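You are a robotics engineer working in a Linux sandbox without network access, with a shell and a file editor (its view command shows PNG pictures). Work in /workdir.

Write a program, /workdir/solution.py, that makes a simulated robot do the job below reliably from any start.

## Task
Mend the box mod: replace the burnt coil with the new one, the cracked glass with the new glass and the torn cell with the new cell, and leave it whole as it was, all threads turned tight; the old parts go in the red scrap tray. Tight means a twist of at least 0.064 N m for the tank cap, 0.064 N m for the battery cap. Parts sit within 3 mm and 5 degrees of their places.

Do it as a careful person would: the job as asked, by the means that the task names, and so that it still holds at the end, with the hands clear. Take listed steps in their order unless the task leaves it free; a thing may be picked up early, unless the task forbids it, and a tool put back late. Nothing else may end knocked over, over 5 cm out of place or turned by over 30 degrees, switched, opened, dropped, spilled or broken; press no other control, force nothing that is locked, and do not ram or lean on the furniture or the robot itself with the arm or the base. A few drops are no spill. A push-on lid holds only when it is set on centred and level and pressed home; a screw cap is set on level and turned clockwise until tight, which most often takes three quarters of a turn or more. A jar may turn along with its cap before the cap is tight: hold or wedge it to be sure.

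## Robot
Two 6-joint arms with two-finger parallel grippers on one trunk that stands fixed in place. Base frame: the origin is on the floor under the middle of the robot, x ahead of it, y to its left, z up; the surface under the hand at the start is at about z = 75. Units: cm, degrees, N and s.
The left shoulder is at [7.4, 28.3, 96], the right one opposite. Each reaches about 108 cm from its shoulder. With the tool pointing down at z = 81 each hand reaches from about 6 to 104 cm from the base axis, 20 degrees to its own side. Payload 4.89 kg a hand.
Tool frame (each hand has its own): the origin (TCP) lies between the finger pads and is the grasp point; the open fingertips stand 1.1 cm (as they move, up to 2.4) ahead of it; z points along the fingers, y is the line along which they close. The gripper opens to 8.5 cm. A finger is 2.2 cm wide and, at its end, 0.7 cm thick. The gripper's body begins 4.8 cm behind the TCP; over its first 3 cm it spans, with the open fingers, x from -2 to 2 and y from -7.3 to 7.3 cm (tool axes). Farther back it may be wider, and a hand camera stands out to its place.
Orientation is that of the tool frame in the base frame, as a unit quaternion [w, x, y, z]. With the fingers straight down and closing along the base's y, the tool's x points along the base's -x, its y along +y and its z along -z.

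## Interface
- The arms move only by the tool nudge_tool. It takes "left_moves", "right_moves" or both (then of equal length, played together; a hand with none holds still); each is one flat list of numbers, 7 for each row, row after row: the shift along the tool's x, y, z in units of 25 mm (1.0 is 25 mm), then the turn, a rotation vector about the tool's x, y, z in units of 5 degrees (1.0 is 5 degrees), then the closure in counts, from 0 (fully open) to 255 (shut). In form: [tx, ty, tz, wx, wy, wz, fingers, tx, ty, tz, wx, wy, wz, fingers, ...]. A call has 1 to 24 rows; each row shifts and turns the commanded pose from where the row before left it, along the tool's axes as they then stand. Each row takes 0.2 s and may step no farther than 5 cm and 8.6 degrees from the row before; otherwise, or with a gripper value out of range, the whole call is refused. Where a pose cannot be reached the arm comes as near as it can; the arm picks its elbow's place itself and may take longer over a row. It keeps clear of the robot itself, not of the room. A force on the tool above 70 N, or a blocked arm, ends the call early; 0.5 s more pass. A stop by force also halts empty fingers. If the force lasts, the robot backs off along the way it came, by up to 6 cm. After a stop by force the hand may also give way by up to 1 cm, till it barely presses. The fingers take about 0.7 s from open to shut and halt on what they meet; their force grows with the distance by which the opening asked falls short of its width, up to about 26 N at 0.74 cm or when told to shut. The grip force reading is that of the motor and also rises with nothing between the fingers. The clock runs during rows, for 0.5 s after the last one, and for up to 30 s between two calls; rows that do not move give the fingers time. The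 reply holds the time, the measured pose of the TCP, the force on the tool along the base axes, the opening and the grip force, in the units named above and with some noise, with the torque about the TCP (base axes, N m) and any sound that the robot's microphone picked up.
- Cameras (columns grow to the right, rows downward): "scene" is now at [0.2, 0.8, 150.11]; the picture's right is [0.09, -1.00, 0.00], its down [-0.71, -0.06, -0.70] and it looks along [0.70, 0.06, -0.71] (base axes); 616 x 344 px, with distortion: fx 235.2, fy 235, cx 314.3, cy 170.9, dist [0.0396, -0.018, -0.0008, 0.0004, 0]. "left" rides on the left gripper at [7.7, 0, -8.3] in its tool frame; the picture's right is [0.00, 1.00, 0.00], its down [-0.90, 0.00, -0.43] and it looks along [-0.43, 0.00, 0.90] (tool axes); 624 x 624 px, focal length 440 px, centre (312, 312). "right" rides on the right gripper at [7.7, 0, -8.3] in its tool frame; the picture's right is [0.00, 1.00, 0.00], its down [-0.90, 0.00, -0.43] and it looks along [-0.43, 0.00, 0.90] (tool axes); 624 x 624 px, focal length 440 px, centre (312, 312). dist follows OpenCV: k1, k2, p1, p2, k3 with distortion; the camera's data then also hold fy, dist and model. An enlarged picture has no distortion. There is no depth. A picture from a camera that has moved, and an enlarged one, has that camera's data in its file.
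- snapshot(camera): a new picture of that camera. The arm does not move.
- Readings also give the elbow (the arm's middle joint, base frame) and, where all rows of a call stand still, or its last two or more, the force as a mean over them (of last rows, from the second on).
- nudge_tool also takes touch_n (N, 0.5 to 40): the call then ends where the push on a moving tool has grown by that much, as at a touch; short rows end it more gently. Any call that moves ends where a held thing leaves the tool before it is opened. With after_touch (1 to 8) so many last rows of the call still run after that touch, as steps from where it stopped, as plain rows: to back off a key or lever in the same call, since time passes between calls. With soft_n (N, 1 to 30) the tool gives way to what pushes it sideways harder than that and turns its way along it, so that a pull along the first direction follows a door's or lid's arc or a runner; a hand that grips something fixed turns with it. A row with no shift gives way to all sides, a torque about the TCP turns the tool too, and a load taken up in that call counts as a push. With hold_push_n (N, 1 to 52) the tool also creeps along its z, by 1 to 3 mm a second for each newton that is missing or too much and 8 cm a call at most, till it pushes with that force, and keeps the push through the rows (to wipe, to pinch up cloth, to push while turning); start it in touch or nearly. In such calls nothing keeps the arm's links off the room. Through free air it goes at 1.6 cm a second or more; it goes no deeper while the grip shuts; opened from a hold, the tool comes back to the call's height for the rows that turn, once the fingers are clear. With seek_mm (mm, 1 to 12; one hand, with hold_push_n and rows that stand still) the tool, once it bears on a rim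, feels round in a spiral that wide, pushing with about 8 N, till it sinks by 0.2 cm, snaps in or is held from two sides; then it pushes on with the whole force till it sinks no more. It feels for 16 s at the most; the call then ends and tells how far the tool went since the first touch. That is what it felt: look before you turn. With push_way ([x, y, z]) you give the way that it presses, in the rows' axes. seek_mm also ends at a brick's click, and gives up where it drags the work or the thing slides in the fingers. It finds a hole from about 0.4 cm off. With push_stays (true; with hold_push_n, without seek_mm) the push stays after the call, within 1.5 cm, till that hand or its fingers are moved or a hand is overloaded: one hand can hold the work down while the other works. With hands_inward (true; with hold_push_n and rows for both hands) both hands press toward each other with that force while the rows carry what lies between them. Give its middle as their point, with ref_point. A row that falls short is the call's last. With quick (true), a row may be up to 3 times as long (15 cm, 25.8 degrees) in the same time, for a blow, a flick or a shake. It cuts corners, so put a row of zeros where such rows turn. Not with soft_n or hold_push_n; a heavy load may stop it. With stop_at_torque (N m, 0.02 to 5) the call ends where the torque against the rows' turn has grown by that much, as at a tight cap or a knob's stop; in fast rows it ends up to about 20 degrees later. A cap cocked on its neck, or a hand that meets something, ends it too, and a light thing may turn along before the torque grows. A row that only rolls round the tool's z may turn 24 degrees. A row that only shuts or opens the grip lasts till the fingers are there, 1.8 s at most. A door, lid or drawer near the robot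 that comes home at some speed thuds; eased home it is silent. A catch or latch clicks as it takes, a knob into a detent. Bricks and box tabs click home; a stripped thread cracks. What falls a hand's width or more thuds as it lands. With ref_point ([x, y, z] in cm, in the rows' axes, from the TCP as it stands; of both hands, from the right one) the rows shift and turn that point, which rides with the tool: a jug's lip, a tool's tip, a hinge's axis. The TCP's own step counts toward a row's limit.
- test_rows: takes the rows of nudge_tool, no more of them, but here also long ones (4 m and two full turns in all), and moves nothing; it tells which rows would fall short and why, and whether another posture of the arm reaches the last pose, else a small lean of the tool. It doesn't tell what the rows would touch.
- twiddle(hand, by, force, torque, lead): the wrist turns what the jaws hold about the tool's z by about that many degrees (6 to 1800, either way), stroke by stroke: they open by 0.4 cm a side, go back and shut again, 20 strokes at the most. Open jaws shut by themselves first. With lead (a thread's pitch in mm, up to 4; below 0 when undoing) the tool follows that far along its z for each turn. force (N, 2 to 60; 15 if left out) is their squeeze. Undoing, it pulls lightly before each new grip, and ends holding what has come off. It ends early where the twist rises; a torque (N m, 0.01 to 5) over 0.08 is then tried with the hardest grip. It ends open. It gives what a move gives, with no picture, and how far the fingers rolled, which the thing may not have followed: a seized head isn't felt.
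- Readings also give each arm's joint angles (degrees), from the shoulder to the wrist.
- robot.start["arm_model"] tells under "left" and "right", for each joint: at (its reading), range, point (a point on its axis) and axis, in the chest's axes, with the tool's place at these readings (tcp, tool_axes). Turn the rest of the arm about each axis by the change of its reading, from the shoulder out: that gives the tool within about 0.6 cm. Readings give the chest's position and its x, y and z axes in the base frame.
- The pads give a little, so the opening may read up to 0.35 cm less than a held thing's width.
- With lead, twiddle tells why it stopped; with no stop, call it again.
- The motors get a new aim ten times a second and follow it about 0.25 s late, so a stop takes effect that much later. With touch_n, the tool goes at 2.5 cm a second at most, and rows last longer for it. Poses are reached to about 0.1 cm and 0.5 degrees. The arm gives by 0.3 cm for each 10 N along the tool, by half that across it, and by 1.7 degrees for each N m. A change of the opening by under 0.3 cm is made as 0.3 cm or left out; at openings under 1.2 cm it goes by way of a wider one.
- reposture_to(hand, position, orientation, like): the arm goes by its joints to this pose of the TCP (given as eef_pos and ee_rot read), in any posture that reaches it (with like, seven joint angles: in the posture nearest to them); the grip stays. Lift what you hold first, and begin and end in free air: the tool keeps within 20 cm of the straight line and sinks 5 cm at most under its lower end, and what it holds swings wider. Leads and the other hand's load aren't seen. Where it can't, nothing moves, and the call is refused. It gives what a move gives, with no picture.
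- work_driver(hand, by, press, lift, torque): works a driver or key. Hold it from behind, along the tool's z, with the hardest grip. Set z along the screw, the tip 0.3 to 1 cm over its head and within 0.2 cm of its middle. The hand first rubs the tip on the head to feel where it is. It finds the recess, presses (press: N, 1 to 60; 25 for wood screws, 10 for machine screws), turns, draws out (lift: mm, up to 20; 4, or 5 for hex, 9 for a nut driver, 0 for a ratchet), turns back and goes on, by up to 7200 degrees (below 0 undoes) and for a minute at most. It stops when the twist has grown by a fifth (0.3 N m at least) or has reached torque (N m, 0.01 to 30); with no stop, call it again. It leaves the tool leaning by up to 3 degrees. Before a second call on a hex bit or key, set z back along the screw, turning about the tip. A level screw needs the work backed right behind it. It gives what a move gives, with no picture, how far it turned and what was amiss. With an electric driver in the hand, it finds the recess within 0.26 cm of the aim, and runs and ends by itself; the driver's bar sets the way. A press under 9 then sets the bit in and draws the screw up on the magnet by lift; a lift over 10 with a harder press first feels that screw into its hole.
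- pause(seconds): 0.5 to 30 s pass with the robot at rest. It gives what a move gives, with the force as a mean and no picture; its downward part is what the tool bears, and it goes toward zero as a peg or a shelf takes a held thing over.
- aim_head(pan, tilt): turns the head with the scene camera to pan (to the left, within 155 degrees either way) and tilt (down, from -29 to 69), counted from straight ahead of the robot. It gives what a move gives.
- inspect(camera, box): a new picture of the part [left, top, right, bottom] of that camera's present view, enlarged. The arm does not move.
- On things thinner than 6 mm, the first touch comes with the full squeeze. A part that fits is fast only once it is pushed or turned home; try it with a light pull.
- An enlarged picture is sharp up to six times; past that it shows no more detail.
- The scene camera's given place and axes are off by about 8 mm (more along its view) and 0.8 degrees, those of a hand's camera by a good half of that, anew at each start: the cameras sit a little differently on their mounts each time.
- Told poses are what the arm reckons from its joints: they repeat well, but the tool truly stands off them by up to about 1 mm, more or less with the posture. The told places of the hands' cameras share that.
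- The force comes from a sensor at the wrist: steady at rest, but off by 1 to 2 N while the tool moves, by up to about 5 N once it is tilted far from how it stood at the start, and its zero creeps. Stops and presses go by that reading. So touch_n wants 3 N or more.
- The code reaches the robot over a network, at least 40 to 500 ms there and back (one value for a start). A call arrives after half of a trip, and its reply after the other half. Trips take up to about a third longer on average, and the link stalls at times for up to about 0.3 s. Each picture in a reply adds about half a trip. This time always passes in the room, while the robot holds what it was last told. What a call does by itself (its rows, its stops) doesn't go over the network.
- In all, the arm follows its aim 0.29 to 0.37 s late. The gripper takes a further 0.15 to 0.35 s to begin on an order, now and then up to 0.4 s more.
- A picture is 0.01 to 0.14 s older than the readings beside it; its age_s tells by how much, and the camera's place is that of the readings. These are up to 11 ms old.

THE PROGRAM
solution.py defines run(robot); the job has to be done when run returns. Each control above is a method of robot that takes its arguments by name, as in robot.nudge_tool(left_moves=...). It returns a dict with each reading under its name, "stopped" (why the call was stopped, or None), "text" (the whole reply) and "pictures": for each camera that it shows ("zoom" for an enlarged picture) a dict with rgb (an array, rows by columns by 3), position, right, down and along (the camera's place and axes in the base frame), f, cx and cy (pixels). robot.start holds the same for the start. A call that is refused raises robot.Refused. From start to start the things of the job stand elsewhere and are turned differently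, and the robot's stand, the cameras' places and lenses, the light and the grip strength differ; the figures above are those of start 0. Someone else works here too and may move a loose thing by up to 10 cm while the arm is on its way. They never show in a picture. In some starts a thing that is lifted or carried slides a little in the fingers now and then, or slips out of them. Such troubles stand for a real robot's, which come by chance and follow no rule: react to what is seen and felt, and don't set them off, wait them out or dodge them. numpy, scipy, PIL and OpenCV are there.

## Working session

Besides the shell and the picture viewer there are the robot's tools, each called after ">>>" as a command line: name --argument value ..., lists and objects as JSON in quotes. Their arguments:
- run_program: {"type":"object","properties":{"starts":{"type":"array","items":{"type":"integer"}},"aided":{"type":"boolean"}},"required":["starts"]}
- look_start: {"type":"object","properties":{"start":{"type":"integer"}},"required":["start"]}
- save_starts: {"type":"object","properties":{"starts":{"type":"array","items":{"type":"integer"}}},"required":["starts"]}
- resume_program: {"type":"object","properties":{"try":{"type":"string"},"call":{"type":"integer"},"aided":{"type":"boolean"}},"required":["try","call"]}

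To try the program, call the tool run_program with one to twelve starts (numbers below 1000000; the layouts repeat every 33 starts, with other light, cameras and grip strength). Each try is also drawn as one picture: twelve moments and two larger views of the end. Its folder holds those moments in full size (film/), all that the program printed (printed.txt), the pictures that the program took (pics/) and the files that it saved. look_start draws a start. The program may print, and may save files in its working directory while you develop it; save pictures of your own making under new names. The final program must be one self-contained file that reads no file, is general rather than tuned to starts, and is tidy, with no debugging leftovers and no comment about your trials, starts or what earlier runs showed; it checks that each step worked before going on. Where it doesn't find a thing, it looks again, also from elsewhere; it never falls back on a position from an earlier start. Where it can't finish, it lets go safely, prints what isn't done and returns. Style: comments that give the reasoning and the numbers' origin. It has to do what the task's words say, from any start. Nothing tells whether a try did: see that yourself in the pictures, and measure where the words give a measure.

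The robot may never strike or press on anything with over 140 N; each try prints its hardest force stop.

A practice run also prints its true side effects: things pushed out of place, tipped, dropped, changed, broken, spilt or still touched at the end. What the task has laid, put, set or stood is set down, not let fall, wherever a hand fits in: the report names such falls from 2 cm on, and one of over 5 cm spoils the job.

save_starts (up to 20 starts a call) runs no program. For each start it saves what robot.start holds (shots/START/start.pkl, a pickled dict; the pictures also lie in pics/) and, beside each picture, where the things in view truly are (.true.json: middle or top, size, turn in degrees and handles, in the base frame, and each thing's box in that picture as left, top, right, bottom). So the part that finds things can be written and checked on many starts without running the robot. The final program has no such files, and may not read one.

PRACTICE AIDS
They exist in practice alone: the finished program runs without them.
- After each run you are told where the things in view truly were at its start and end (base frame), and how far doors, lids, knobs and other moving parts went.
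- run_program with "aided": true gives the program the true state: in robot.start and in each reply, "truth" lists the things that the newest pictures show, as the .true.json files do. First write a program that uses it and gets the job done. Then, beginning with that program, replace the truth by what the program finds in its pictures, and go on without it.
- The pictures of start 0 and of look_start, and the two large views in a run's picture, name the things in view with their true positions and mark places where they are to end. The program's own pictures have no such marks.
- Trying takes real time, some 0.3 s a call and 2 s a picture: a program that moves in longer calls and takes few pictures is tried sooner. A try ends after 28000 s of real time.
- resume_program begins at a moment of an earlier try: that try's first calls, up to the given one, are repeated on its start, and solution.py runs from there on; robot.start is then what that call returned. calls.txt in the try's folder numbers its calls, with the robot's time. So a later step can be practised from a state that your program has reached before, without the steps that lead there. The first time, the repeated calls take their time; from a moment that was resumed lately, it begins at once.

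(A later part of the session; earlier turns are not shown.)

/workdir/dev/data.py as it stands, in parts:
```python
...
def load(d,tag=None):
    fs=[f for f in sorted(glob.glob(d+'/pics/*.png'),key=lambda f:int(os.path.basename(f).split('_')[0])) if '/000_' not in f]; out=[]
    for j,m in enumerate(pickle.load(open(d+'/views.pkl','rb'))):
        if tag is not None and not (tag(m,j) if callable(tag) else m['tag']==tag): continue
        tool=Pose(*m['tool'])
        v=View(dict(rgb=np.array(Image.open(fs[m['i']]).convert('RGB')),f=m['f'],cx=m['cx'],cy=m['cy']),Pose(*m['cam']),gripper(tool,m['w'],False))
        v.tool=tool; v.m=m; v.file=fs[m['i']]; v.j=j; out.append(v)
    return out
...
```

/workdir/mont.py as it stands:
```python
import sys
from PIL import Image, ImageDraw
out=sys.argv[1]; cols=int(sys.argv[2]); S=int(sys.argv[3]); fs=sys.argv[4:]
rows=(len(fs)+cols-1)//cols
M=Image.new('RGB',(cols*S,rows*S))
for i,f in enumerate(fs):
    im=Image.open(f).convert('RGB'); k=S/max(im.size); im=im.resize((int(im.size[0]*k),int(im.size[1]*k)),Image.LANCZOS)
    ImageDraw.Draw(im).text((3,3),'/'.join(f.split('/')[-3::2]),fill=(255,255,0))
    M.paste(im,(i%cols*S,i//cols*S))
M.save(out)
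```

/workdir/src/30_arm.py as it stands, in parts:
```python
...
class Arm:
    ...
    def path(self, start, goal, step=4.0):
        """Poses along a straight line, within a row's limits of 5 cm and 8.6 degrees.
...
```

>>> run_program --starts '[117,118,119,121,123,125]'

```text
start 117: the program ran to its end; ended at 1127 s after 574 calls; force stops 0; side effects: none; picture: runs/044_start117/film.png
truly, at the start (base frame, cm): new glass middle [84.3, 0.9, 76.4], turned -152.0 degrees; new cell middle [84.1, 12.2, 78.2], turned 135.0 degrees; new coil middle [95.0, 11.4, 75.9], turned -155.0 degrees; tank cap middle [89.8, -10.3, 88.0], turned -90.0 degrees; battery cap middle [89.8, -14.1, 84.5], turned -90.0 degrees; cracked glass middle [89.8, -10.3, 85.9], turned -90.0 degrees; scrap tray top [93.2, -33.9, 75.7], turned -106.0 degrees
truly, at the end (base frame, cm): new glass middle [89.8, -10.3, 85.9], turned -63.0 degrees; new cell middle [89.8, -14.0, 81.8], turned -150.0 degrees; new coil middle [89.8, -10.3, 85.2], turned 145.0 degrees; tank cap middle [89.8, -10.3, 88.0], turned -136.0 degrees; battery cap middle [89.8, -14.1, 84.5], turned -63.0 degrees; burnt coil middle [92.8, -35.1, 77.0], turned -120.0 degrees; cracked glass middle [92.0, -38.0, 77.1], turned -105.0 degrees; torn cell middle [93.3, -32.4, 76.6], turned -149.0 degrees; scrap tray top [93.2, -33.9, 75.7], turned -106.0 degrees
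truly, parts that move: 12 V socket switch turns from -12 (shut) to 12 (open) degrees: -12 at the start, -12 to -12 on the way, -12 at the end; outlet B switch turns from -12 (shut) to 12 (open) degrees: -12 at the start, -12 to -12 on the way, -12 at the end; puff tester's pump knob slides from 0 (shut) to 78 (open) mm: -0 at the start, -0 to -0 on the way, -0 at the end; blister cover turns from 0 (shut) to 120 (open) degrees: -0 at the start, -0 to -0 on the way, -0 at the end
The tank cap is tight: 0.18 N m after 721 degrees.
The battery cap is tight: 0.21 N m after 726 degrees.
The mod is mended.

start 118: the program ran to its end; ended at 974 s after 541 calls; force stops 0; side effects: none; picture: runs/044_start118/film.png
truly, at the start (base frame, cm): new glass middle [74.5, 14.8, 76.4], turned -76.0 degrees; new cell middle [74.7, 26.5, 78.2], turned 86.0 degrees; new coil middle [80.7, 13.1, 75.9], turned 161.0 degrees; tank cap middle [79.8, 4.7, 88.0], turned -90.0 degrees; battery cap middle [79.8, 0.9, 84.5], turned -90.0 degrees; cracked glass middle [79.8, 4.7, 85.9], turned -90.0 degrees; scrap tray top [83.7, -16.0, 75.7], turned -116.0 degrees; new parts holder middle [82.4, 24.1, 76.3], turned -83.0 degrees; box mod middle [79.8, 2.8, 80.5], turned -90.0 degrees; service cradle middle [79.8, 2.8, 77.0], turned -90.0 degrees; red scrap tray middle [83.7, -16.0, 76.5], turned -116.0 degrees
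truly, at the end (base frame, cm): new glass middle [79.9, 4.6, 85.9], turned 13.0 degrees; new cell middle [79.7, 0.9, 81.8], turned 172.0 degrees; new coil middle [79.8, 4.7, 85.2], turned -4.0 degrees; tank cap middle [79.8, 4.7, 88.0], turned -59.0 degrees; battery cap middle [79.8, 0.9, 84.5], turned 70.0 degrees; burnt coil middle [83.0, -17.1, 77.0], turned -120.0 degrees; cracked glass middle [81.6, -19.8, 77.1], turned -105.0 degrees; torn cell middle [84.3, -13.3, 76.6], turned -89.0 degrees; scrap tray top [83.7, -16.0, 75.7], turned -116.0 degrees
truly, parts that move: 12 V socket switch turns from -12 (shut) to 12 (open) degrees: -12 at the start, -12 to -12 on the way, -12 at the end; puff tester's pump knob slides from 0 (shut) to 78 (open) mm: -0 at the start, -0 to -0 on the way, -0 at the end; blister cover turns from 0 (shut) to 120 (open) degrees: -0 at the start, -0 to -0 on the way, -0 at the end
The tank cap is tight: 0.24 N m after 721 degrees.
The battery cap is tight: 0.31 N m after 721 degrees.
The mod is mended.

start 119: the program ran to its end; ended at 1051 s after 599 calls; force stops 0; side effects: none; picture: runs/044_start119/film.png
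truly, at the start (base frame, cm): new glass middle [90.5, 18.3, 76.7], turned 167.0 degrees; new cell middle [79.1, 16.1, 78.2], turned -106.0 degrees; new coil middle [85.8, 9.4, 75.9], turned 36.0 degrees; tank cap middle [84.8, -0.3, 88.0], turned -90.0 degrees; battery cap middle [84.8, -4.1, 84.5], turned -90.0 degrees; cracked glass middle [84.8, -0.3, 85.9], turned -90.0 degrees; scrap tray top [90.4, -18.6, 75.7], turned -89.0 degrees; new parts holder middle [87.2, 22.0, 76.3], turned -108.0 degrees
truly, at the end (base frame, cm): new glass middle [84.9, -0.4, 85.9], turned -89.0 degrees; new cell middle [84.8, -4.2, 81.8], turned -47.0 degrees; new coil middle [84.8, -0.3, 85.2], turned 19.0 degrees; tank cap middle [84.8, -0.3, 88.0], turned -86.0 degrees; battery cap middle [84.8, -4.1, 84.5], turned -75.0 degrees; burnt coil middle [90.4, -19.9, 77.0], turned -104.0 degrees; cracked glass middle [90.3, -23.0, 77.1], turned -90.0 degrees; torn cell middle [90.0, -15.2, 76.6], turned 120.0 degrees; scrap tray top [90.4, -18.6, 75.7], turned -89.0 degrees
truly, parts that move: puff tester's pump knob slides from 0 (shut) to 78 (open) mm: -0 at the start, -0 to -0 on the way, -0 at the end; blister cover turns from 0 (shut) to 120 (open) degrees: -0 at the start, -0 to -0 on the way, -0 at the end; 12 V socket switch turns from -12 (shut) to 12 (open) degrees: -12 at the start, -12 to -12 on the way, -12 at the end; near tobacco pack's tray slides from 0 (shut) to 78 (open) mm: 0 at the start, 0 to 0 on the way, 0 at the end
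The tank cap is tight: 0.23 N m after 722 degrees.
The battery cap is tight: 0.36 N m after 719 degrees.
The mod is mended.

start 121: the program ran to its end; ended at 1219 s after 593 calls; force stops 0; side effects: none; picture: runs/044_start121/film.png
truly, at the start (base frame, cm): new glass middle [88.7, 13.4, 78.1], turned 164.0 degrees; new cell middle [92.0, -1.7, 78.5], turned -74.0 degrees; new coil middle [88.0, -1.2, 75.9], turned -1.0 degrees; tank cap middle [89.8, -10.3, 88.0], turned -90.0 degrees; battery cap middle [89.8, -14.1, 84.5], turned -90.0 degrees; cracked glass middle [89.8, -10.3, 85.9], turned -90.0 degrees; scrap tray top [90.2, -31.7, 75.7], turned -93.0 degrees
truly, at the end (base frame, cm): new glass middle [89.8, -10.4, 85.9], turned -137.0 degrees; new cell middle [89.7, -14.1, 81.8], turned 1.0 degrees; new coil middle [89.8, -10.3, 85.2], turned 120.0 degrees; tank cap middle [89.8, -10.3, 88.0], turned -136.0 degrees; battery cap middle [89.8, -14.1, 84.5], turned -77.0 degrees; burnt coil middle [90.2, -33.1, 77.0], turned -120.0 degrees; cracked glass middle [89.9, -36.0, 77.1], turned -90.0 degrees; torn cell middle [90.4, -28.4, 76.6], turned 75.0 degrees; scrap tray top [90.2, -31.7, 75.7], turned -93.0 degrees
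truly, parts that move: 12 V socket switch turns from -12 (shut) to 12 (open) degrees: -12 at the start, -12 to -12 on the way, -12 at the end; outlet B switch turns from -12 (shut) to 12 (open) degrees: -12 at the start, -12 to -12 on the way, -12 at the end; outlet A switch turns from -12 (shut) to 12 (open) degrees: -12 at the start, -12 to -12 on the way, -12 at the end; puff tester's pump knob slides from 0 (shut) to 78 (open) mm: -0 at the start, -0 to -0 on the way, -0 at the end; blister cover turns from 0 (shut) to 120 (open) degrees: -0 at the start, -0 to -0 on the way, -0 at the end
Trying again: the new cell was in the way.
The tank cap is tight: 0.19 N m after 722 degrees.
The battery cap is tight: 0.32 N m after 719 degrees.
The mod is mended.

start 123: the program ran to its end; ended at 1109 s after 612 calls; force stops 0; side effects: none; picture: runs/044_start123/film.png
truly, at the start (base frame, cm): new glass middle [80.4, 32.2, 78.1], turned 92.0 degrees; new cell middle [85.5, 22.2, 78.5], turned -109.0 degrees; new coil middle [74.8, 31.0, 75.6], turned 137.0 degrees; tank cap middle [79.8, 9.7, 88.0], turned -90.0 degrees; battery cap middle [79.8, 5.9, 84.5], turned -90.0 degrees; cracked glass middle [79.8, 9.7, 85.9], turned -90.0 degrees; scrap tray top [85.9, -13.3, 75.7], turned -120.0 degrees; box mod middle [79.8, 7.8, 80.5], turned -90.0 degrees; new parts holder middle [79.8, 27.0, 76.3], turned -90.0 degrees; service cradle middle [79.8, 7.8, 77.0], turned -90.0 degrees; red scrap tray middle [85.9, -13.3, 76.5], turned -120.0 degrees
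truly, at the end (base frame, cm): new glass middle [79.8, 9.6, 85.9], turned -178.0 degrees; new cell middle [79.8, 5.9, 81.8], turned -19.0 degrees; new coil middle [79.8, 9.7, 85.2], turned 139.0 degrees; tank cap middle [79.8, 9.7, 88.0], turned -117.0 degrees; battery cap middle [79.8, 5.9, 84.5], turned -45.0 degrees; burnt coil middle [85.2, -14.6, 77.0], turned -135.0 degrees; cracked glass middle [83.7, -17.1, 77.1], turned -126.0 degrees; torn cell middle [87.2, -10.8, 76.6], turned 90.0 degrees; scrap tray top [85.9, -13.3, 75.7], turned -120.0 degrees
truly, parts that move: puff tester's pump knob slides from 0 (shut) to 78 (open) mm: -0 at the start, -0 to -0 on the way, -0 at the end; blister cover turns from 0 (shut) to 120 (open) degrees: -0 at the start, -0 to -0 on the way, -0 at the end; 12 V socket switch turns from -12 (shut) to 12 (open) degrees: -12 at the start, -12 to -12 on the way, -12 at the end
Trying again: the tank cap is not in the fingers.
The tank cap is tight: 0.27 N m after 721 degrees.
The battery cap is tight: 0.48 N m after 720 degrees.
The mod is mended.

start 125: the program ran to its end; ended at 1190 s after 611 calls; force stops 0; side effects: none; picture: runs/044_start125/film.png
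truly, at the start (base frame, cm): new glass middle [86.3, 15.0, 76.5], turned -84.0 degrees; new cell middle [74.1, 25.7, 78.2], turned -163.0 degrees; new coil middle [85.1, 21.3, 75.9], turned 151.0 degrees; tank cap middle [79.8, 4.7, 88.0], turned -90.0 degrees; battery cap middle [79.8, 0.9, 84.5], turned -90.0 degrees; cracked glass middle [79.8, 4.7, 85.9], turned -90.0 degrees; scrap tray top [85.6, -16.0, 75.7], turned -114.0 degrees; new parts holder middle [79.8, 22.0, 76.3], turned -90.0 degrees; box mod middle [79.8, 2.8, 80.5], turned -90.0 degrees
truly, at the end (base frame, cm): new glass middle [79.7, 4.7, 85.9], turned 117.0 degrees; new cell middle [79.8, 0.9, 81.8], turned -74.0 degrees; new coil middle [79.8, 4.7, 85.2], turned 1.0 degrees; tank cap middle [79.8, 4.7, 88.0], turned -59.0 degrees; battery cap middle [79.8, 0.9, 84.5], turned -58.0 degrees; burnt coil middle [85.1, -17.1, 77.0], turned -120.0 degrees; cracked glass middle [83.7, -19.8, 77.1], turned -105.0 degrees; torn cell middle [86.7, -13.1, 76.6], turned 90.0 degrees; scrap tray top [85.6, -16.0, 75.7], turned -114.0 degrees
truly, parts that move: puff tester's pump knob slides from 0 (shut) to 78 (open) mm: -0 at the start, -0 to -0 on the way, -0 at the end; blister cover turns from 0 (shut) to 120 (open) degrees: -0 at the start, -0 to -0 on the way, -0 at the end; 12 V socket switch turns from -12 (shut) to 12 (open) degrees: -12 at the start, -12 to -12 on the way, -12 at the end
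The tank cap is tight: 0.16 N m after 721 degrees.
Trying again: the torn cell is not in the fingers.
The battery cap is tight: 0.18 N m after 725 degrees.
The mod is mended.
```

```bash
cd /workdir; cp solution.py final_044.py
```

```text
(no output)
```

>>> run_program --starts '[27,28,29,30,31,32]'

```text
start 27: the program ran to its end; ended at 926 s after 548 calls; force stops 0; side effects: none; picture: runs/045_start27/film.png
truly, at the start (base frame, cm): new glass middle [69.7, 25.2, 76.4], turned 148.0 degrees; new cell middle [77.3, 30.1, 78.5], turned -13.0 degrees; new coil middle [69.2, 19.7, 75.6], turned -135.0 degrees; tank cap middle [74.8, 4.7, 88.0], turned -90.0 degrees; battery cap middle [74.8, 0.9, 84.5], turned -90.0 degrees; cracked glass middle [74.8, 4.7, 85.9], turned -90.0 degrees; scrap tray top [79.3, -20.5, 75.7], turned -112.0 degrees; box mod middle [74.8, 2.8, 80.5], turned -90.0 degrees; red scrap tray middle [79.3, -20.5, 76.5], turned -112.0 degrees; service cradle middle [74.8, 2.8, 77.0], turned -90.0 degrees
truly, at the end (base frame, cm): new glass middle [74.8, 4.7, 85.9], turned 144.0 degrees; new cell middle [74.8, 0.9, 81.8], turned 76.0 degrees; new coil middle [74.8, 4.7, 85.2], turned -178.0 degrees; tank cap middle [74.8, 4.7, 88.0], turned -86.0 degrees; battery cap middle [74.8, 0.9, 84.5], turned -65.0 degrees; burnt coil middle [78.8, -21.7, 77.0], turned -119.0 degrees; cracked glass middle [77.6, -24.5, 77.1], turned -104.0 degrees; torn cell middle [80.3, -18.0, 76.6], turned -90.0 degrees; scrap tray top [79.3, -20.5, 75.7], turned -112.0 degrees; battery test key middle [77.6, -63.4, 78.2], slid to -0.0 (shut 0.0, open 0.2)
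truly, parts that move: 12 V socket switch turns from -12 (shut) to 12 (open) degrees: -12 at the start, -12 to -12 on the way, -12 at the end; puff tester's pump knob slides from 0 (shut) to 78 (open) mm: -0 at the start, -0 to -0 on the way, -0 at the end; blister cover turns from 0 (shut) to 120 (open) degrees: -0 at the start, -0 to -0 on the way, -0 at the end; battery test key slides from 0 (shut) to 2 (open) mm: -0 at the start, -0 to -0 on the way, -0 at the end
The tank cap is tight: 0.23 N m after 721 degrees.
The battery cap is tight: 0.22 N m after 723 degrees.
The mod is mended.

start 28: the program ran to its end; ended at 996 s after 572 calls; force stops 0; side effects: none; picture: runs/045_start28/film.png
truly, at the start (base frame, cm): new glass middle [83.1, 6.4, 78.1], turned 32.0 degrees; new cell middle [90.3, 10.0, 78.5], turned -62.0 degrees; new coil middle [90.2, 20.8, 75.9], turned -166.0 degrees; tank cap middle [84.8, -5.3, 88.0], turned -90.0 degrees; battery cap middle [84.8, -9.1, 84.5], turned -90.0 degrees; cracked glass middle [84.8, -5.3, 85.9], turned -90.0 degrees; scrap tray top [90.2, -24.0, 75.7], turned -86.0 degrees; new parts holder middle [84.8, 12.0, 76.3], turned -90.0 degrees; box mod middle [84.8, -7.2, 80.5], turned -90.0 degrees
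truly, at the end (base frame, cm): new glass middle [84.8, -5.3, 85.9], turned 87.0 degrees; new cell middle [84.8, -9.1, 81.8], turned -3.0 degrees; new coil middle [84.8, -5.3, 85.2], turned 100.0 degrees; tank cap middle [84.8, -5.3, 88.0], turned -126.0 degrees; battery cap middle [84.8, -9.1, 84.5], turned -76.0 degrees; burnt coil middle [90.3, -25.2, 77.0], turned -105.0 degrees; cracked glass middle [90.5, -28.3, 77.1], turned -90.0 degrees; torn cell middle [89.9, -20.8, 76.6], turned 120.0 degrees; scrap tray top [90.2, -24.0, 75.7], turned -86.0 degrees
truly, parts that move: puff tester's pump knob slides from 0 (shut) to 78 (open) mm: -0 at the start, -0 to -0 on the way, -0 at the end; blister cover turns from 0 (shut) to 120 (open) degrees: -0 at the start, -0 to -0 on the way, -0 at the end; 12 V socket switch turns from -12 (shut) to 12 (open) degrees: -12 at the start, -12 to -12 on the way, -12 at the end; near tobacco pack's tray slides from 0 (shut) to 78 (open) mm: 0 at the start, 0 to 0 on the way, 0 at the end; outlet B switch turns from -12 (shut) to 12 (open) degrees: -12 at the start, -12 to -12 on the way, -12 at the end
The tank cap is tight: 0.31 N m after 721 degrees.
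The battery cap is tight: 0.30 N m after 718 degrees.
The mod is mended.

start 29: the program ran to its end; ended at 1182 s after 592 calls; force stops 0; side effects: none; picture: runs/045_start29/film.png
truly, at the start (base frame, cm): new glass middle [78.5, 11.9, 78.1], turned 11.0 degrees; new cell middle [71.5, 19.1, 75.9], turned 87.0 degrees; new coil middle [74.2, 23.8, 75.6], turned -64.0 degrees; tank cap middle [79.8, -0.3, 88.0], turned -90.0 degrees; battery cap middle [79.8, -4.1, 84.5], turned -90.0 degrees; cracked glass middle [79.8, -0.3, 85.9], turned -90.0 degrees; scrap tray top [82.9, -19.8, 75.7], turned -93.0 degrees
truly, at the end (base frame, cm): new glass middle [79.8, -0.3, 85.9], turned 115.0 degrees; new cell middle [79.7, -4.1, 81.8], turned 146.0 degrees; new coil middle [79.8, -0.3, 85.2], turned -104.0 degrees; tank cap middle [79.8, -0.3, 88.0], turned -87.0 degrees; battery cap middle [79.8, -4.1, 84.5], turned -28.0 degrees; burnt coil middle [82.8, -21.1, 77.0], turned -120.0 degrees; cracked glass middle [82.5, -24.1, 77.1], turned -90.0 degrees; torn cell middle [83.0, -16.7, 76.6], turned 75.0 degrees; scrap tray top [82.9, -19.8, 75.7], turned -93.0 degrees
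truly, parts that move: 12 V socket switch turns from -12 (shut) to 12 (open) degrees: -12 at the start, -12 to -12 on the way, -12 at the end; puff tester's pump knob slides from 0 (shut) to 78 (open) mm: -0 at the start, -0 to -0 on the way, -0 at the end; blister cover turns from 0 (shut) to 120 (open) degrees: -0 at the start, -0 to -0 on the way, -0 at the end; outlet B switch turns from -12 (shut) to 12 (open) degrees: -12 at the start, -12 to -12 on the way, -12 at the end
The tank cap is tight: 0.33 N m after 722 degrees.
The battery cap is tight: 0.23 N m after 720 degrees.
The mod is mended.

start 30: the program ran to its end; ended at 1037 s after 566 calls; force stops 0; side effects: none; picture: runs/045_start30/film.png
truly, at the start (base frame, cm): new glass middle [85.1, 24.5, 76.5], turned 90.0 degrees; new cell middle [74.2, 33.8, 78.2], turned -161.0 degrees; new coil middle [85.7, 34.3, 75.9], turned -51.0 degrees; tank cap middle [79.8, 9.7, 88.0], turned -90.0 degrees; battery cap middle [79.8, 5.9, 84.5], turned -90.0 degrees; cracked glass middle [79.8, 9.7, 85.9], turned -90.0 degrees; scrap tray top [87.4, -13.3, 75.7], turned -74.0 degrees; new parts holder middle [79.8, 27.0, 76.3], turned -90.0 degrees; box mod middle [79.8, 7.8, 80.5], turned -90.0 degrees; service cradle middle [79.8, 7.8, 77.0], turned -90.0 degrees
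truly, at the end (base frame, cm): new glass middle [79.8, 9.7, 85.9], turned 147.0 degrees; new cell middle [79.8, 5.9, 81.8], turned -71.0 degrees; new coil middle [79.8, 9.7, 85.2], turned 126.0 degrees; tank cap middle [79.8, 9.7, 88.0], turned -61.0 degrees; battery cap middle [79.8, 5.9, 84.5], turned -45.0 degrees; burnt coil middle [87.7, -14.6, 77.0], turned -89.0 degrees; cracked glass middle [88.6, -17.4, 77.1], turned -74.0 degrees; torn cell middle [86.3, -10.4, 76.6], turned 105.0 degrees; scrap tray top [87.4, -13.3, 75.7], turned -74.0 degrees
truly, parts that move: puff tester's pump knob slides from 0 (shut) to 78 (open) mm: -0 at the start, -0 to -0 on the way, -0 at the end; battery test key slides from 0 (shut) to 2 (open) mm: -0 at the start, -0 to -0 on the way, -0 at the end; blister cover turns from 0 (shut) to 120 (open) degrees: -0 at the start, -0 to -0 on the way, -0 at the end; 12 V socket switch turns from -12 (shut) to 12 (open) degrees: -12 at the start, -12 to -12 on the way, -12 at the end; near tobacco pack's tray slides from 0 (shut) to 78 (open) mm: 0 at the start, 0 to 0 on the way, 0 at the end
The tank cap is tight: 0.18 N m after 723 degrees.
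The battery cap is tight: 0.24 N m after 720 degrees.
The mod is mended.

start 31: the program ran to its end; ended at 1081 s after 621 calls; force stops 0; side effects: none; picture: runs/045_start31/film.png
truly, at the start (base frame, cm): new glass middle [80.6, 12.6, 76.6], turned -90.0 degrees; new cell middle [66.9, 9.5, 75.9], turned -91.0 degrees; new coil middle [79.8, 8.0, 75.9], turned -57.0 degrees; tank cap middle [74.8, -5.3, 88.0], turned -90.0 degrees; battery cap middle [74.8, -9.1, 84.5], turned -90.0 degrees; cracked glass middle [74.8, -5.3, 85.9], turned -90.0 degrees; scrap tray top [81.6, -24.9, 75.7], turned -61.0 degrees; new parts holder middle [74.8, 12.0, 76.3], turned -90.0 degrees; box mod middle [74.8, -7.2, 80.5], turned -90.0 degrees
truly, at the end (base frame, cm): new glass middle [74.7, -5.3, 85.9], turned 17.0 degrees; new cell middle [74.7, -9.2, 81.8], turned 164.0 degrees; new coil middle [74.8, -5.3, 85.2], turned 146.0 degrees; tank cap middle [74.8, -5.3, 88.0], turned -136.0 degrees; battery cap middle [74.8, -9.1, 84.5], turned -30.0 degrees; burnt coil middle [82.4, -26.3, 77.0], turned 135.0 degrees; cracked glass middle [83.7, -28.8, 77.1], turned -59.0 degrees; torn cell middle [80.3, -22.6, 76.6], turned 135.0 degrees; scrap tray top [81.6, -24.9, 75.7], turned -61.0 degrees
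truly, parts that move: puff tester's pump knob slides from 0 (shut) to 78 (open) mm: -0 at the start, -0 to -0 on the way, -0 at the end; blister cover turns from 0 (shut) to 120 (open) degrees: -0 at the start, -0 to -0 on the way, -0 at the end; 12 V socket switch turns from -12 (shut) to 12 (open) degrees: -12 at the start, -12 to -12 on the way, -12 at the end; near tobacco pack's tray slides from 0 (shut) to 78 (open) mm: 0 at the start, 0 to 0 on the way, 0 at the end
The tank cap is tight: 0.17 N m after 721 degrees.
Trying again: the new cell is not as it was.
The battery cap is tight: 0.20 N m after 719 degrees.
The mod is mended.

start 32: the program ran to its end; ended at 1008 s after 521 calls; force stops 0; side effects: none; picture: runs/045_start32/film.png
truly, at the start (base frame, cm): new glass middle [84.7, 29.1, 76.7], turned -90.0 degrees; new cell middle [74.2, 21.2, 78.2], turned -23.0 degrees; new coil middle [79.8, 17.1, 77.0], turned 109.0 degrees; tank cap middle [79.8, 4.7, 88.0], turned -90.0 degrees; battery cap middle [79.8, 0.9, 84.5], turned -90.0 degrees; cracked glass middle [79.8, 4.7, 85.9], turned -90.0 degrees; scrap tray top [83.6, -15.1, 75.7], turned -109.0 degrees
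truly, at the end (base frame, cm): new glass middle [79.8, 4.7, 85.9], turned -15.0 degrees; new cell middle [79.8, 0.9, 81.8], turned 68.0 degrees; new coil middle [79.8, 4.7, 85.2], turned -146.0 degrees; tank cap middle [79.8, 4.7, 88.0], turned -58.0 degrees; battery cap middle [79.8, 0.9, 84.5], turned -16.0 degrees; burnt coil middle [83.2, -16.4, 77.0], turned -98.0 degrees; cracked glass middle [82.2, -19.3, 77.1], turned -105.0 degrees; torn cell middle [84.3, -12.0, 76.6], turned 105.0 degrees; scrap tray top [83.6, -15.1, 75.7], turned -109.0 degrees
truly, parts that move: 12 V socket switch turns from -12 (shut) to 12 (open) degrees: -12 at the start, -12 to -12 on the way, -12 at the end; puff tester's pump knob slides from 0 (shut) to 78 (open) mm: -0 at the start, -0 to -0 on the way, -0 at the end; blister cover turns from 0 (shut) to 120 (open) degrees: -0 at the start, -0 to -0 on the way, -0 at the end; outlet B switch turns from -12 (shut) to 12 (open) degrees: -12 at the start, -12 to -12 on the way, -12 at the end; near tobacco pack's tray slides from 0 (shut) to 78 (open) mm: 0 at the start, 0 to 0 on the way, 0 at the end
The tank cap is tight: 0.16 N m after 720 degrees.
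The battery cap is tight: 0.31 N m after 719 degrees.
The mod is mended.
```

```bash
cd /workdir; F=""; for d in runs/044_start* runs/045_start*; do a=($(ls $d/pics/*_zoom.png | sort -t/ -k4 -n)); n=${#a[@]}; F="$F ${a[$((n-8))]} ${a[$((n-4))]} ${a[$((n-1))]}"; done; python3 mont.py /tmp/m.png 9 210 $F; cmp solution.py final_044.py && echo same; cmp solution.py runs/045_start32/solution.py && echo same as run; grep -n -i -E 'open\(|pickle|truth|start [0-9]|trial run|debug' solution.py; grep -h -i -E 'hardest|fell|fall' runs/04[45]_start*/printed.txt | head
```

```text
same
same as run
```

View /tmp/m.png

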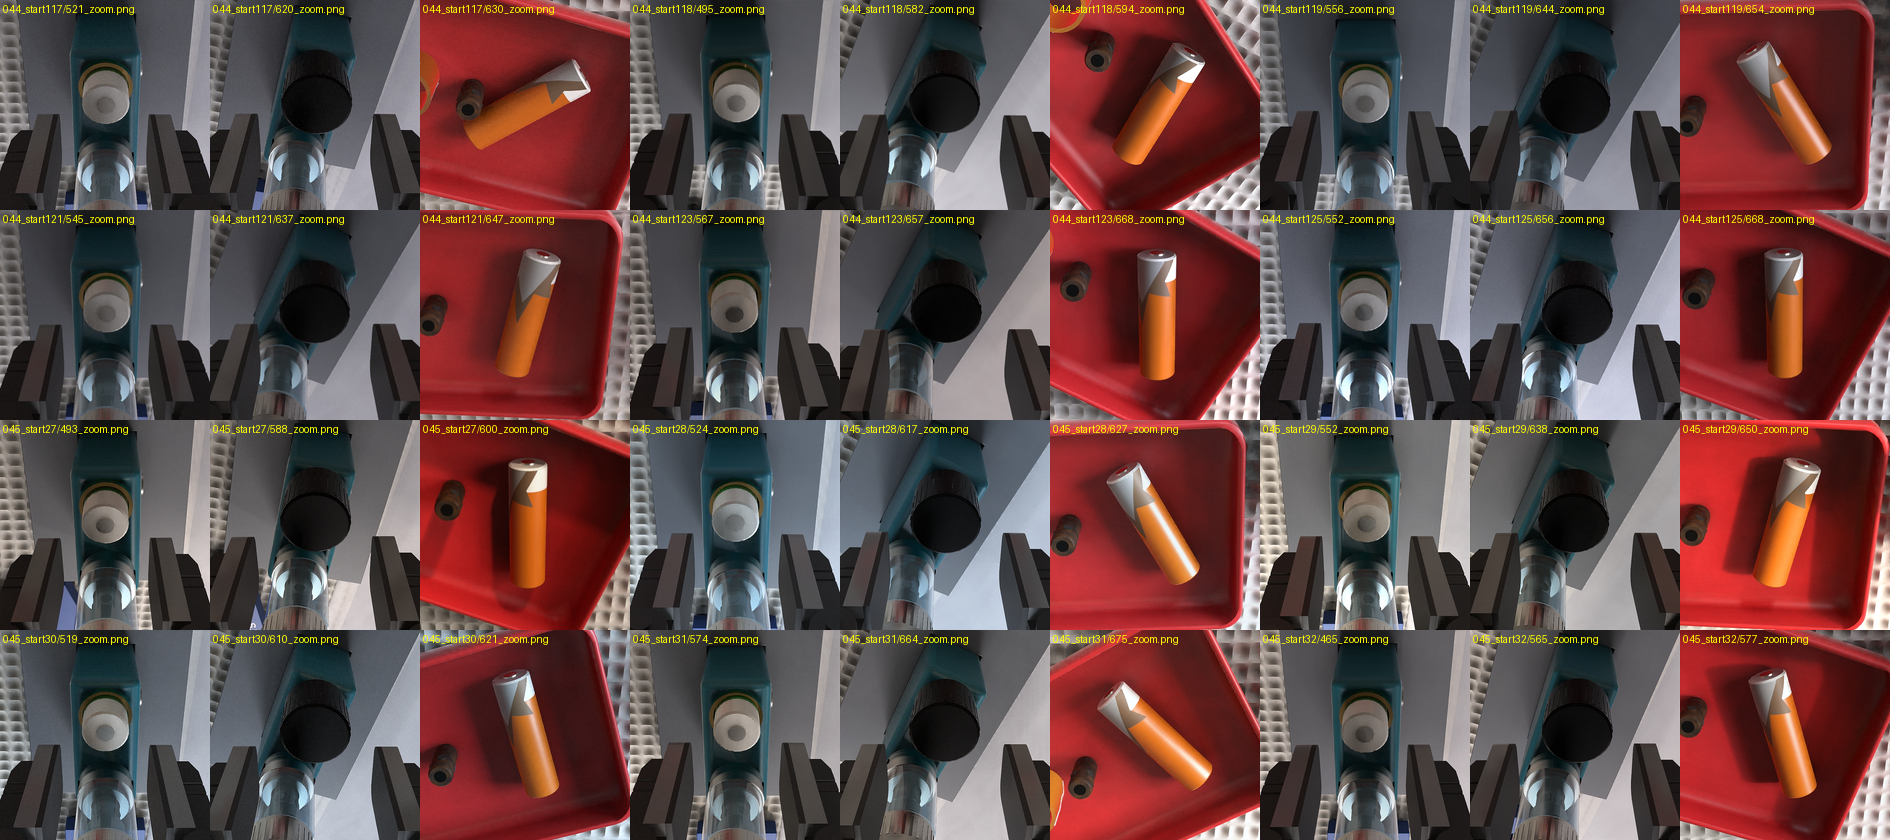

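```bash
cd /workdir; python3 - <<'E'
import glob,json,os
import numpy as np
for d in ('044_start123','044_start125','045_start31'):
    fs=sorted(glob.glob(f'runs/{d}/pics/*_zoom.json'),key=lambda f:int(os.path.basename(f)[:-10]))
    print(d,' '.join('%s:%s'%(os.path.basename(f)[:-10],'%.0f'%json.load(open(f))['position'][2]) for f in fs))
E
```

```text
044_start123 005:151 009:102 010:102 015:102 016:102 022:109 025:101 029:101 035:108 040:108 044:108 047:101 051:101 055:108 059:102 063:102 067:108 071:102 075:101 081:102 125:90 132:92 138:100 152:93 154:93 161:91 166:99 178:93 180:93 183:93 185:93 192:91 197:82 212:92 218:93 223:90 230:100 232:100 252:100 256:92 270:102 272:102 279:100 283:91 292:103 295:101 299:108 302:101 305:101 309:102 312:101 316:86 330:89 336:90 341:83 348:93 354:94 359:91 368:102 370:102 420:103 424:98 492:90 498:90 502:97 515:94 522:94 526:87 533:94 535:94 541:93 547:94 554:103 556:103 567:98 572:89 579:100 581:100 657:99 662:103 665:101 668:101
044_start125 005:151 009:102 010:102 016:102 017:102 023:109 026:101 030:101 036:108 041:108 045:108 048:101 052:101 056:108 060:101 064:101 068:108 071:101 075:101 081:102 130:90 137:92 143:99 157:93 159:93 166:91 171:99 180:93 183:93 189:91 195:89 203:89 209:89 214:82 228:92 234:93 239:90 248:100 250:100 270:100 274:84 284:92 290:93 295:90 306:102 308:102 315:100 319:91 327:102 329:102 377:103 381:98 445:89 451:90 455:97 465:103 468:102 472:97 485:94 492:94 496:87 509:95 511:95 518:93 523:94 536:103 538:103 552:98 556:89 570:100 572:100 656:98 661:103 665:101 668:101
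045_start31 005:151 009:102 010:102 015:102 016:102 022:108 025:101 029:101 034:108 038:108 041:108 045:102 049:101 053:108 056:102 060:101 064:108 068:101 072:102 077:102 115:90 122:92 126:99 142:93 144:93 151:91 156:99 172:93 174:93 177:93 180:93 186:91 192:83 206:92 212:93 217:90 231:100 233:100 252:100 257:84 265:92 272:93 276:90 285:101 287:101 293:100 298:91 307:102 309:102 363:103 367:98 423:89 429:90 433:97 443:94 449:94 453:87 465:94 467:94 473:93 479:83 494:94 500:98 504:94 508:103 512:102 516:87 523:92 530:92 534:83 541:94 547:97 551:94 559:103 561:103 574:98 578:89 586:100 588:100 664:98 669:103 672:101 675:101
```

```bash
cd /workdir; F=""; for n in 283 292 295 299 305 312 316 330; do F="$F runs/044_start123/pics/${n}_zoom.png"; done; for n in 455 465 468 472 485 492 494 496; do F="$F runs/044_start125/pics/${n}_zoom.png"; done; for n in 453 465 479 494 500 504 508 516; do F="$F runs/045_start31/pics/${n}_zoom.png"; done; python3 mont.py /tmp/m.png 8 220 $F
```

```text
Traceback (most recent call last):
  File "/workdir/mont.py", line 7, in <module>
    im=Image.open(f).convert('RGB'); k=S/max(im.size); im=im.resize((int(im.size[0]*k),int(im.size[1]*k)),Image.LANCZOS)
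       ~~~~~~~~~~^^^
FileNotFoundError: [Errno 2] No such file or directory: 'runs/044_start125/pics/494_zoom.png'
```

View /tmp/m.png

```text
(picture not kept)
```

```bash
cd /workdir; F=""; for n in 283 292 295 299 305 312 316 330; do F="$F runs/044_start123/pics/${n}_zoom.png"; done; for n in 455 465 468 472 485 492 496 509; do F="$F runs/044_start125/pics/${n}_zoom.png"; done; for n in 453 465 479 494 500 504 508 516; do F="$F runs/045_start31/pics/${n}_zoom.png"; done; python3 mont.py /tmp/m2.png 8 200 $F
```

```text
(no output)
```

View /tmp/m2.png

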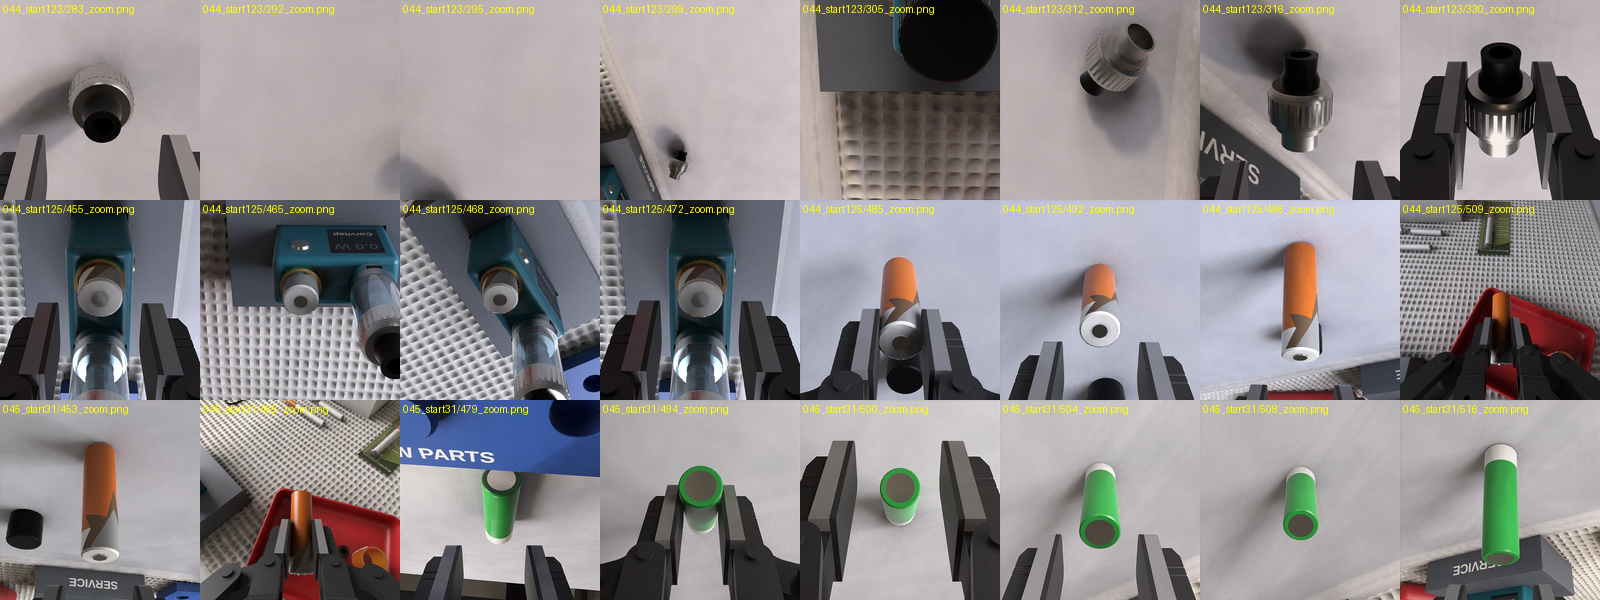

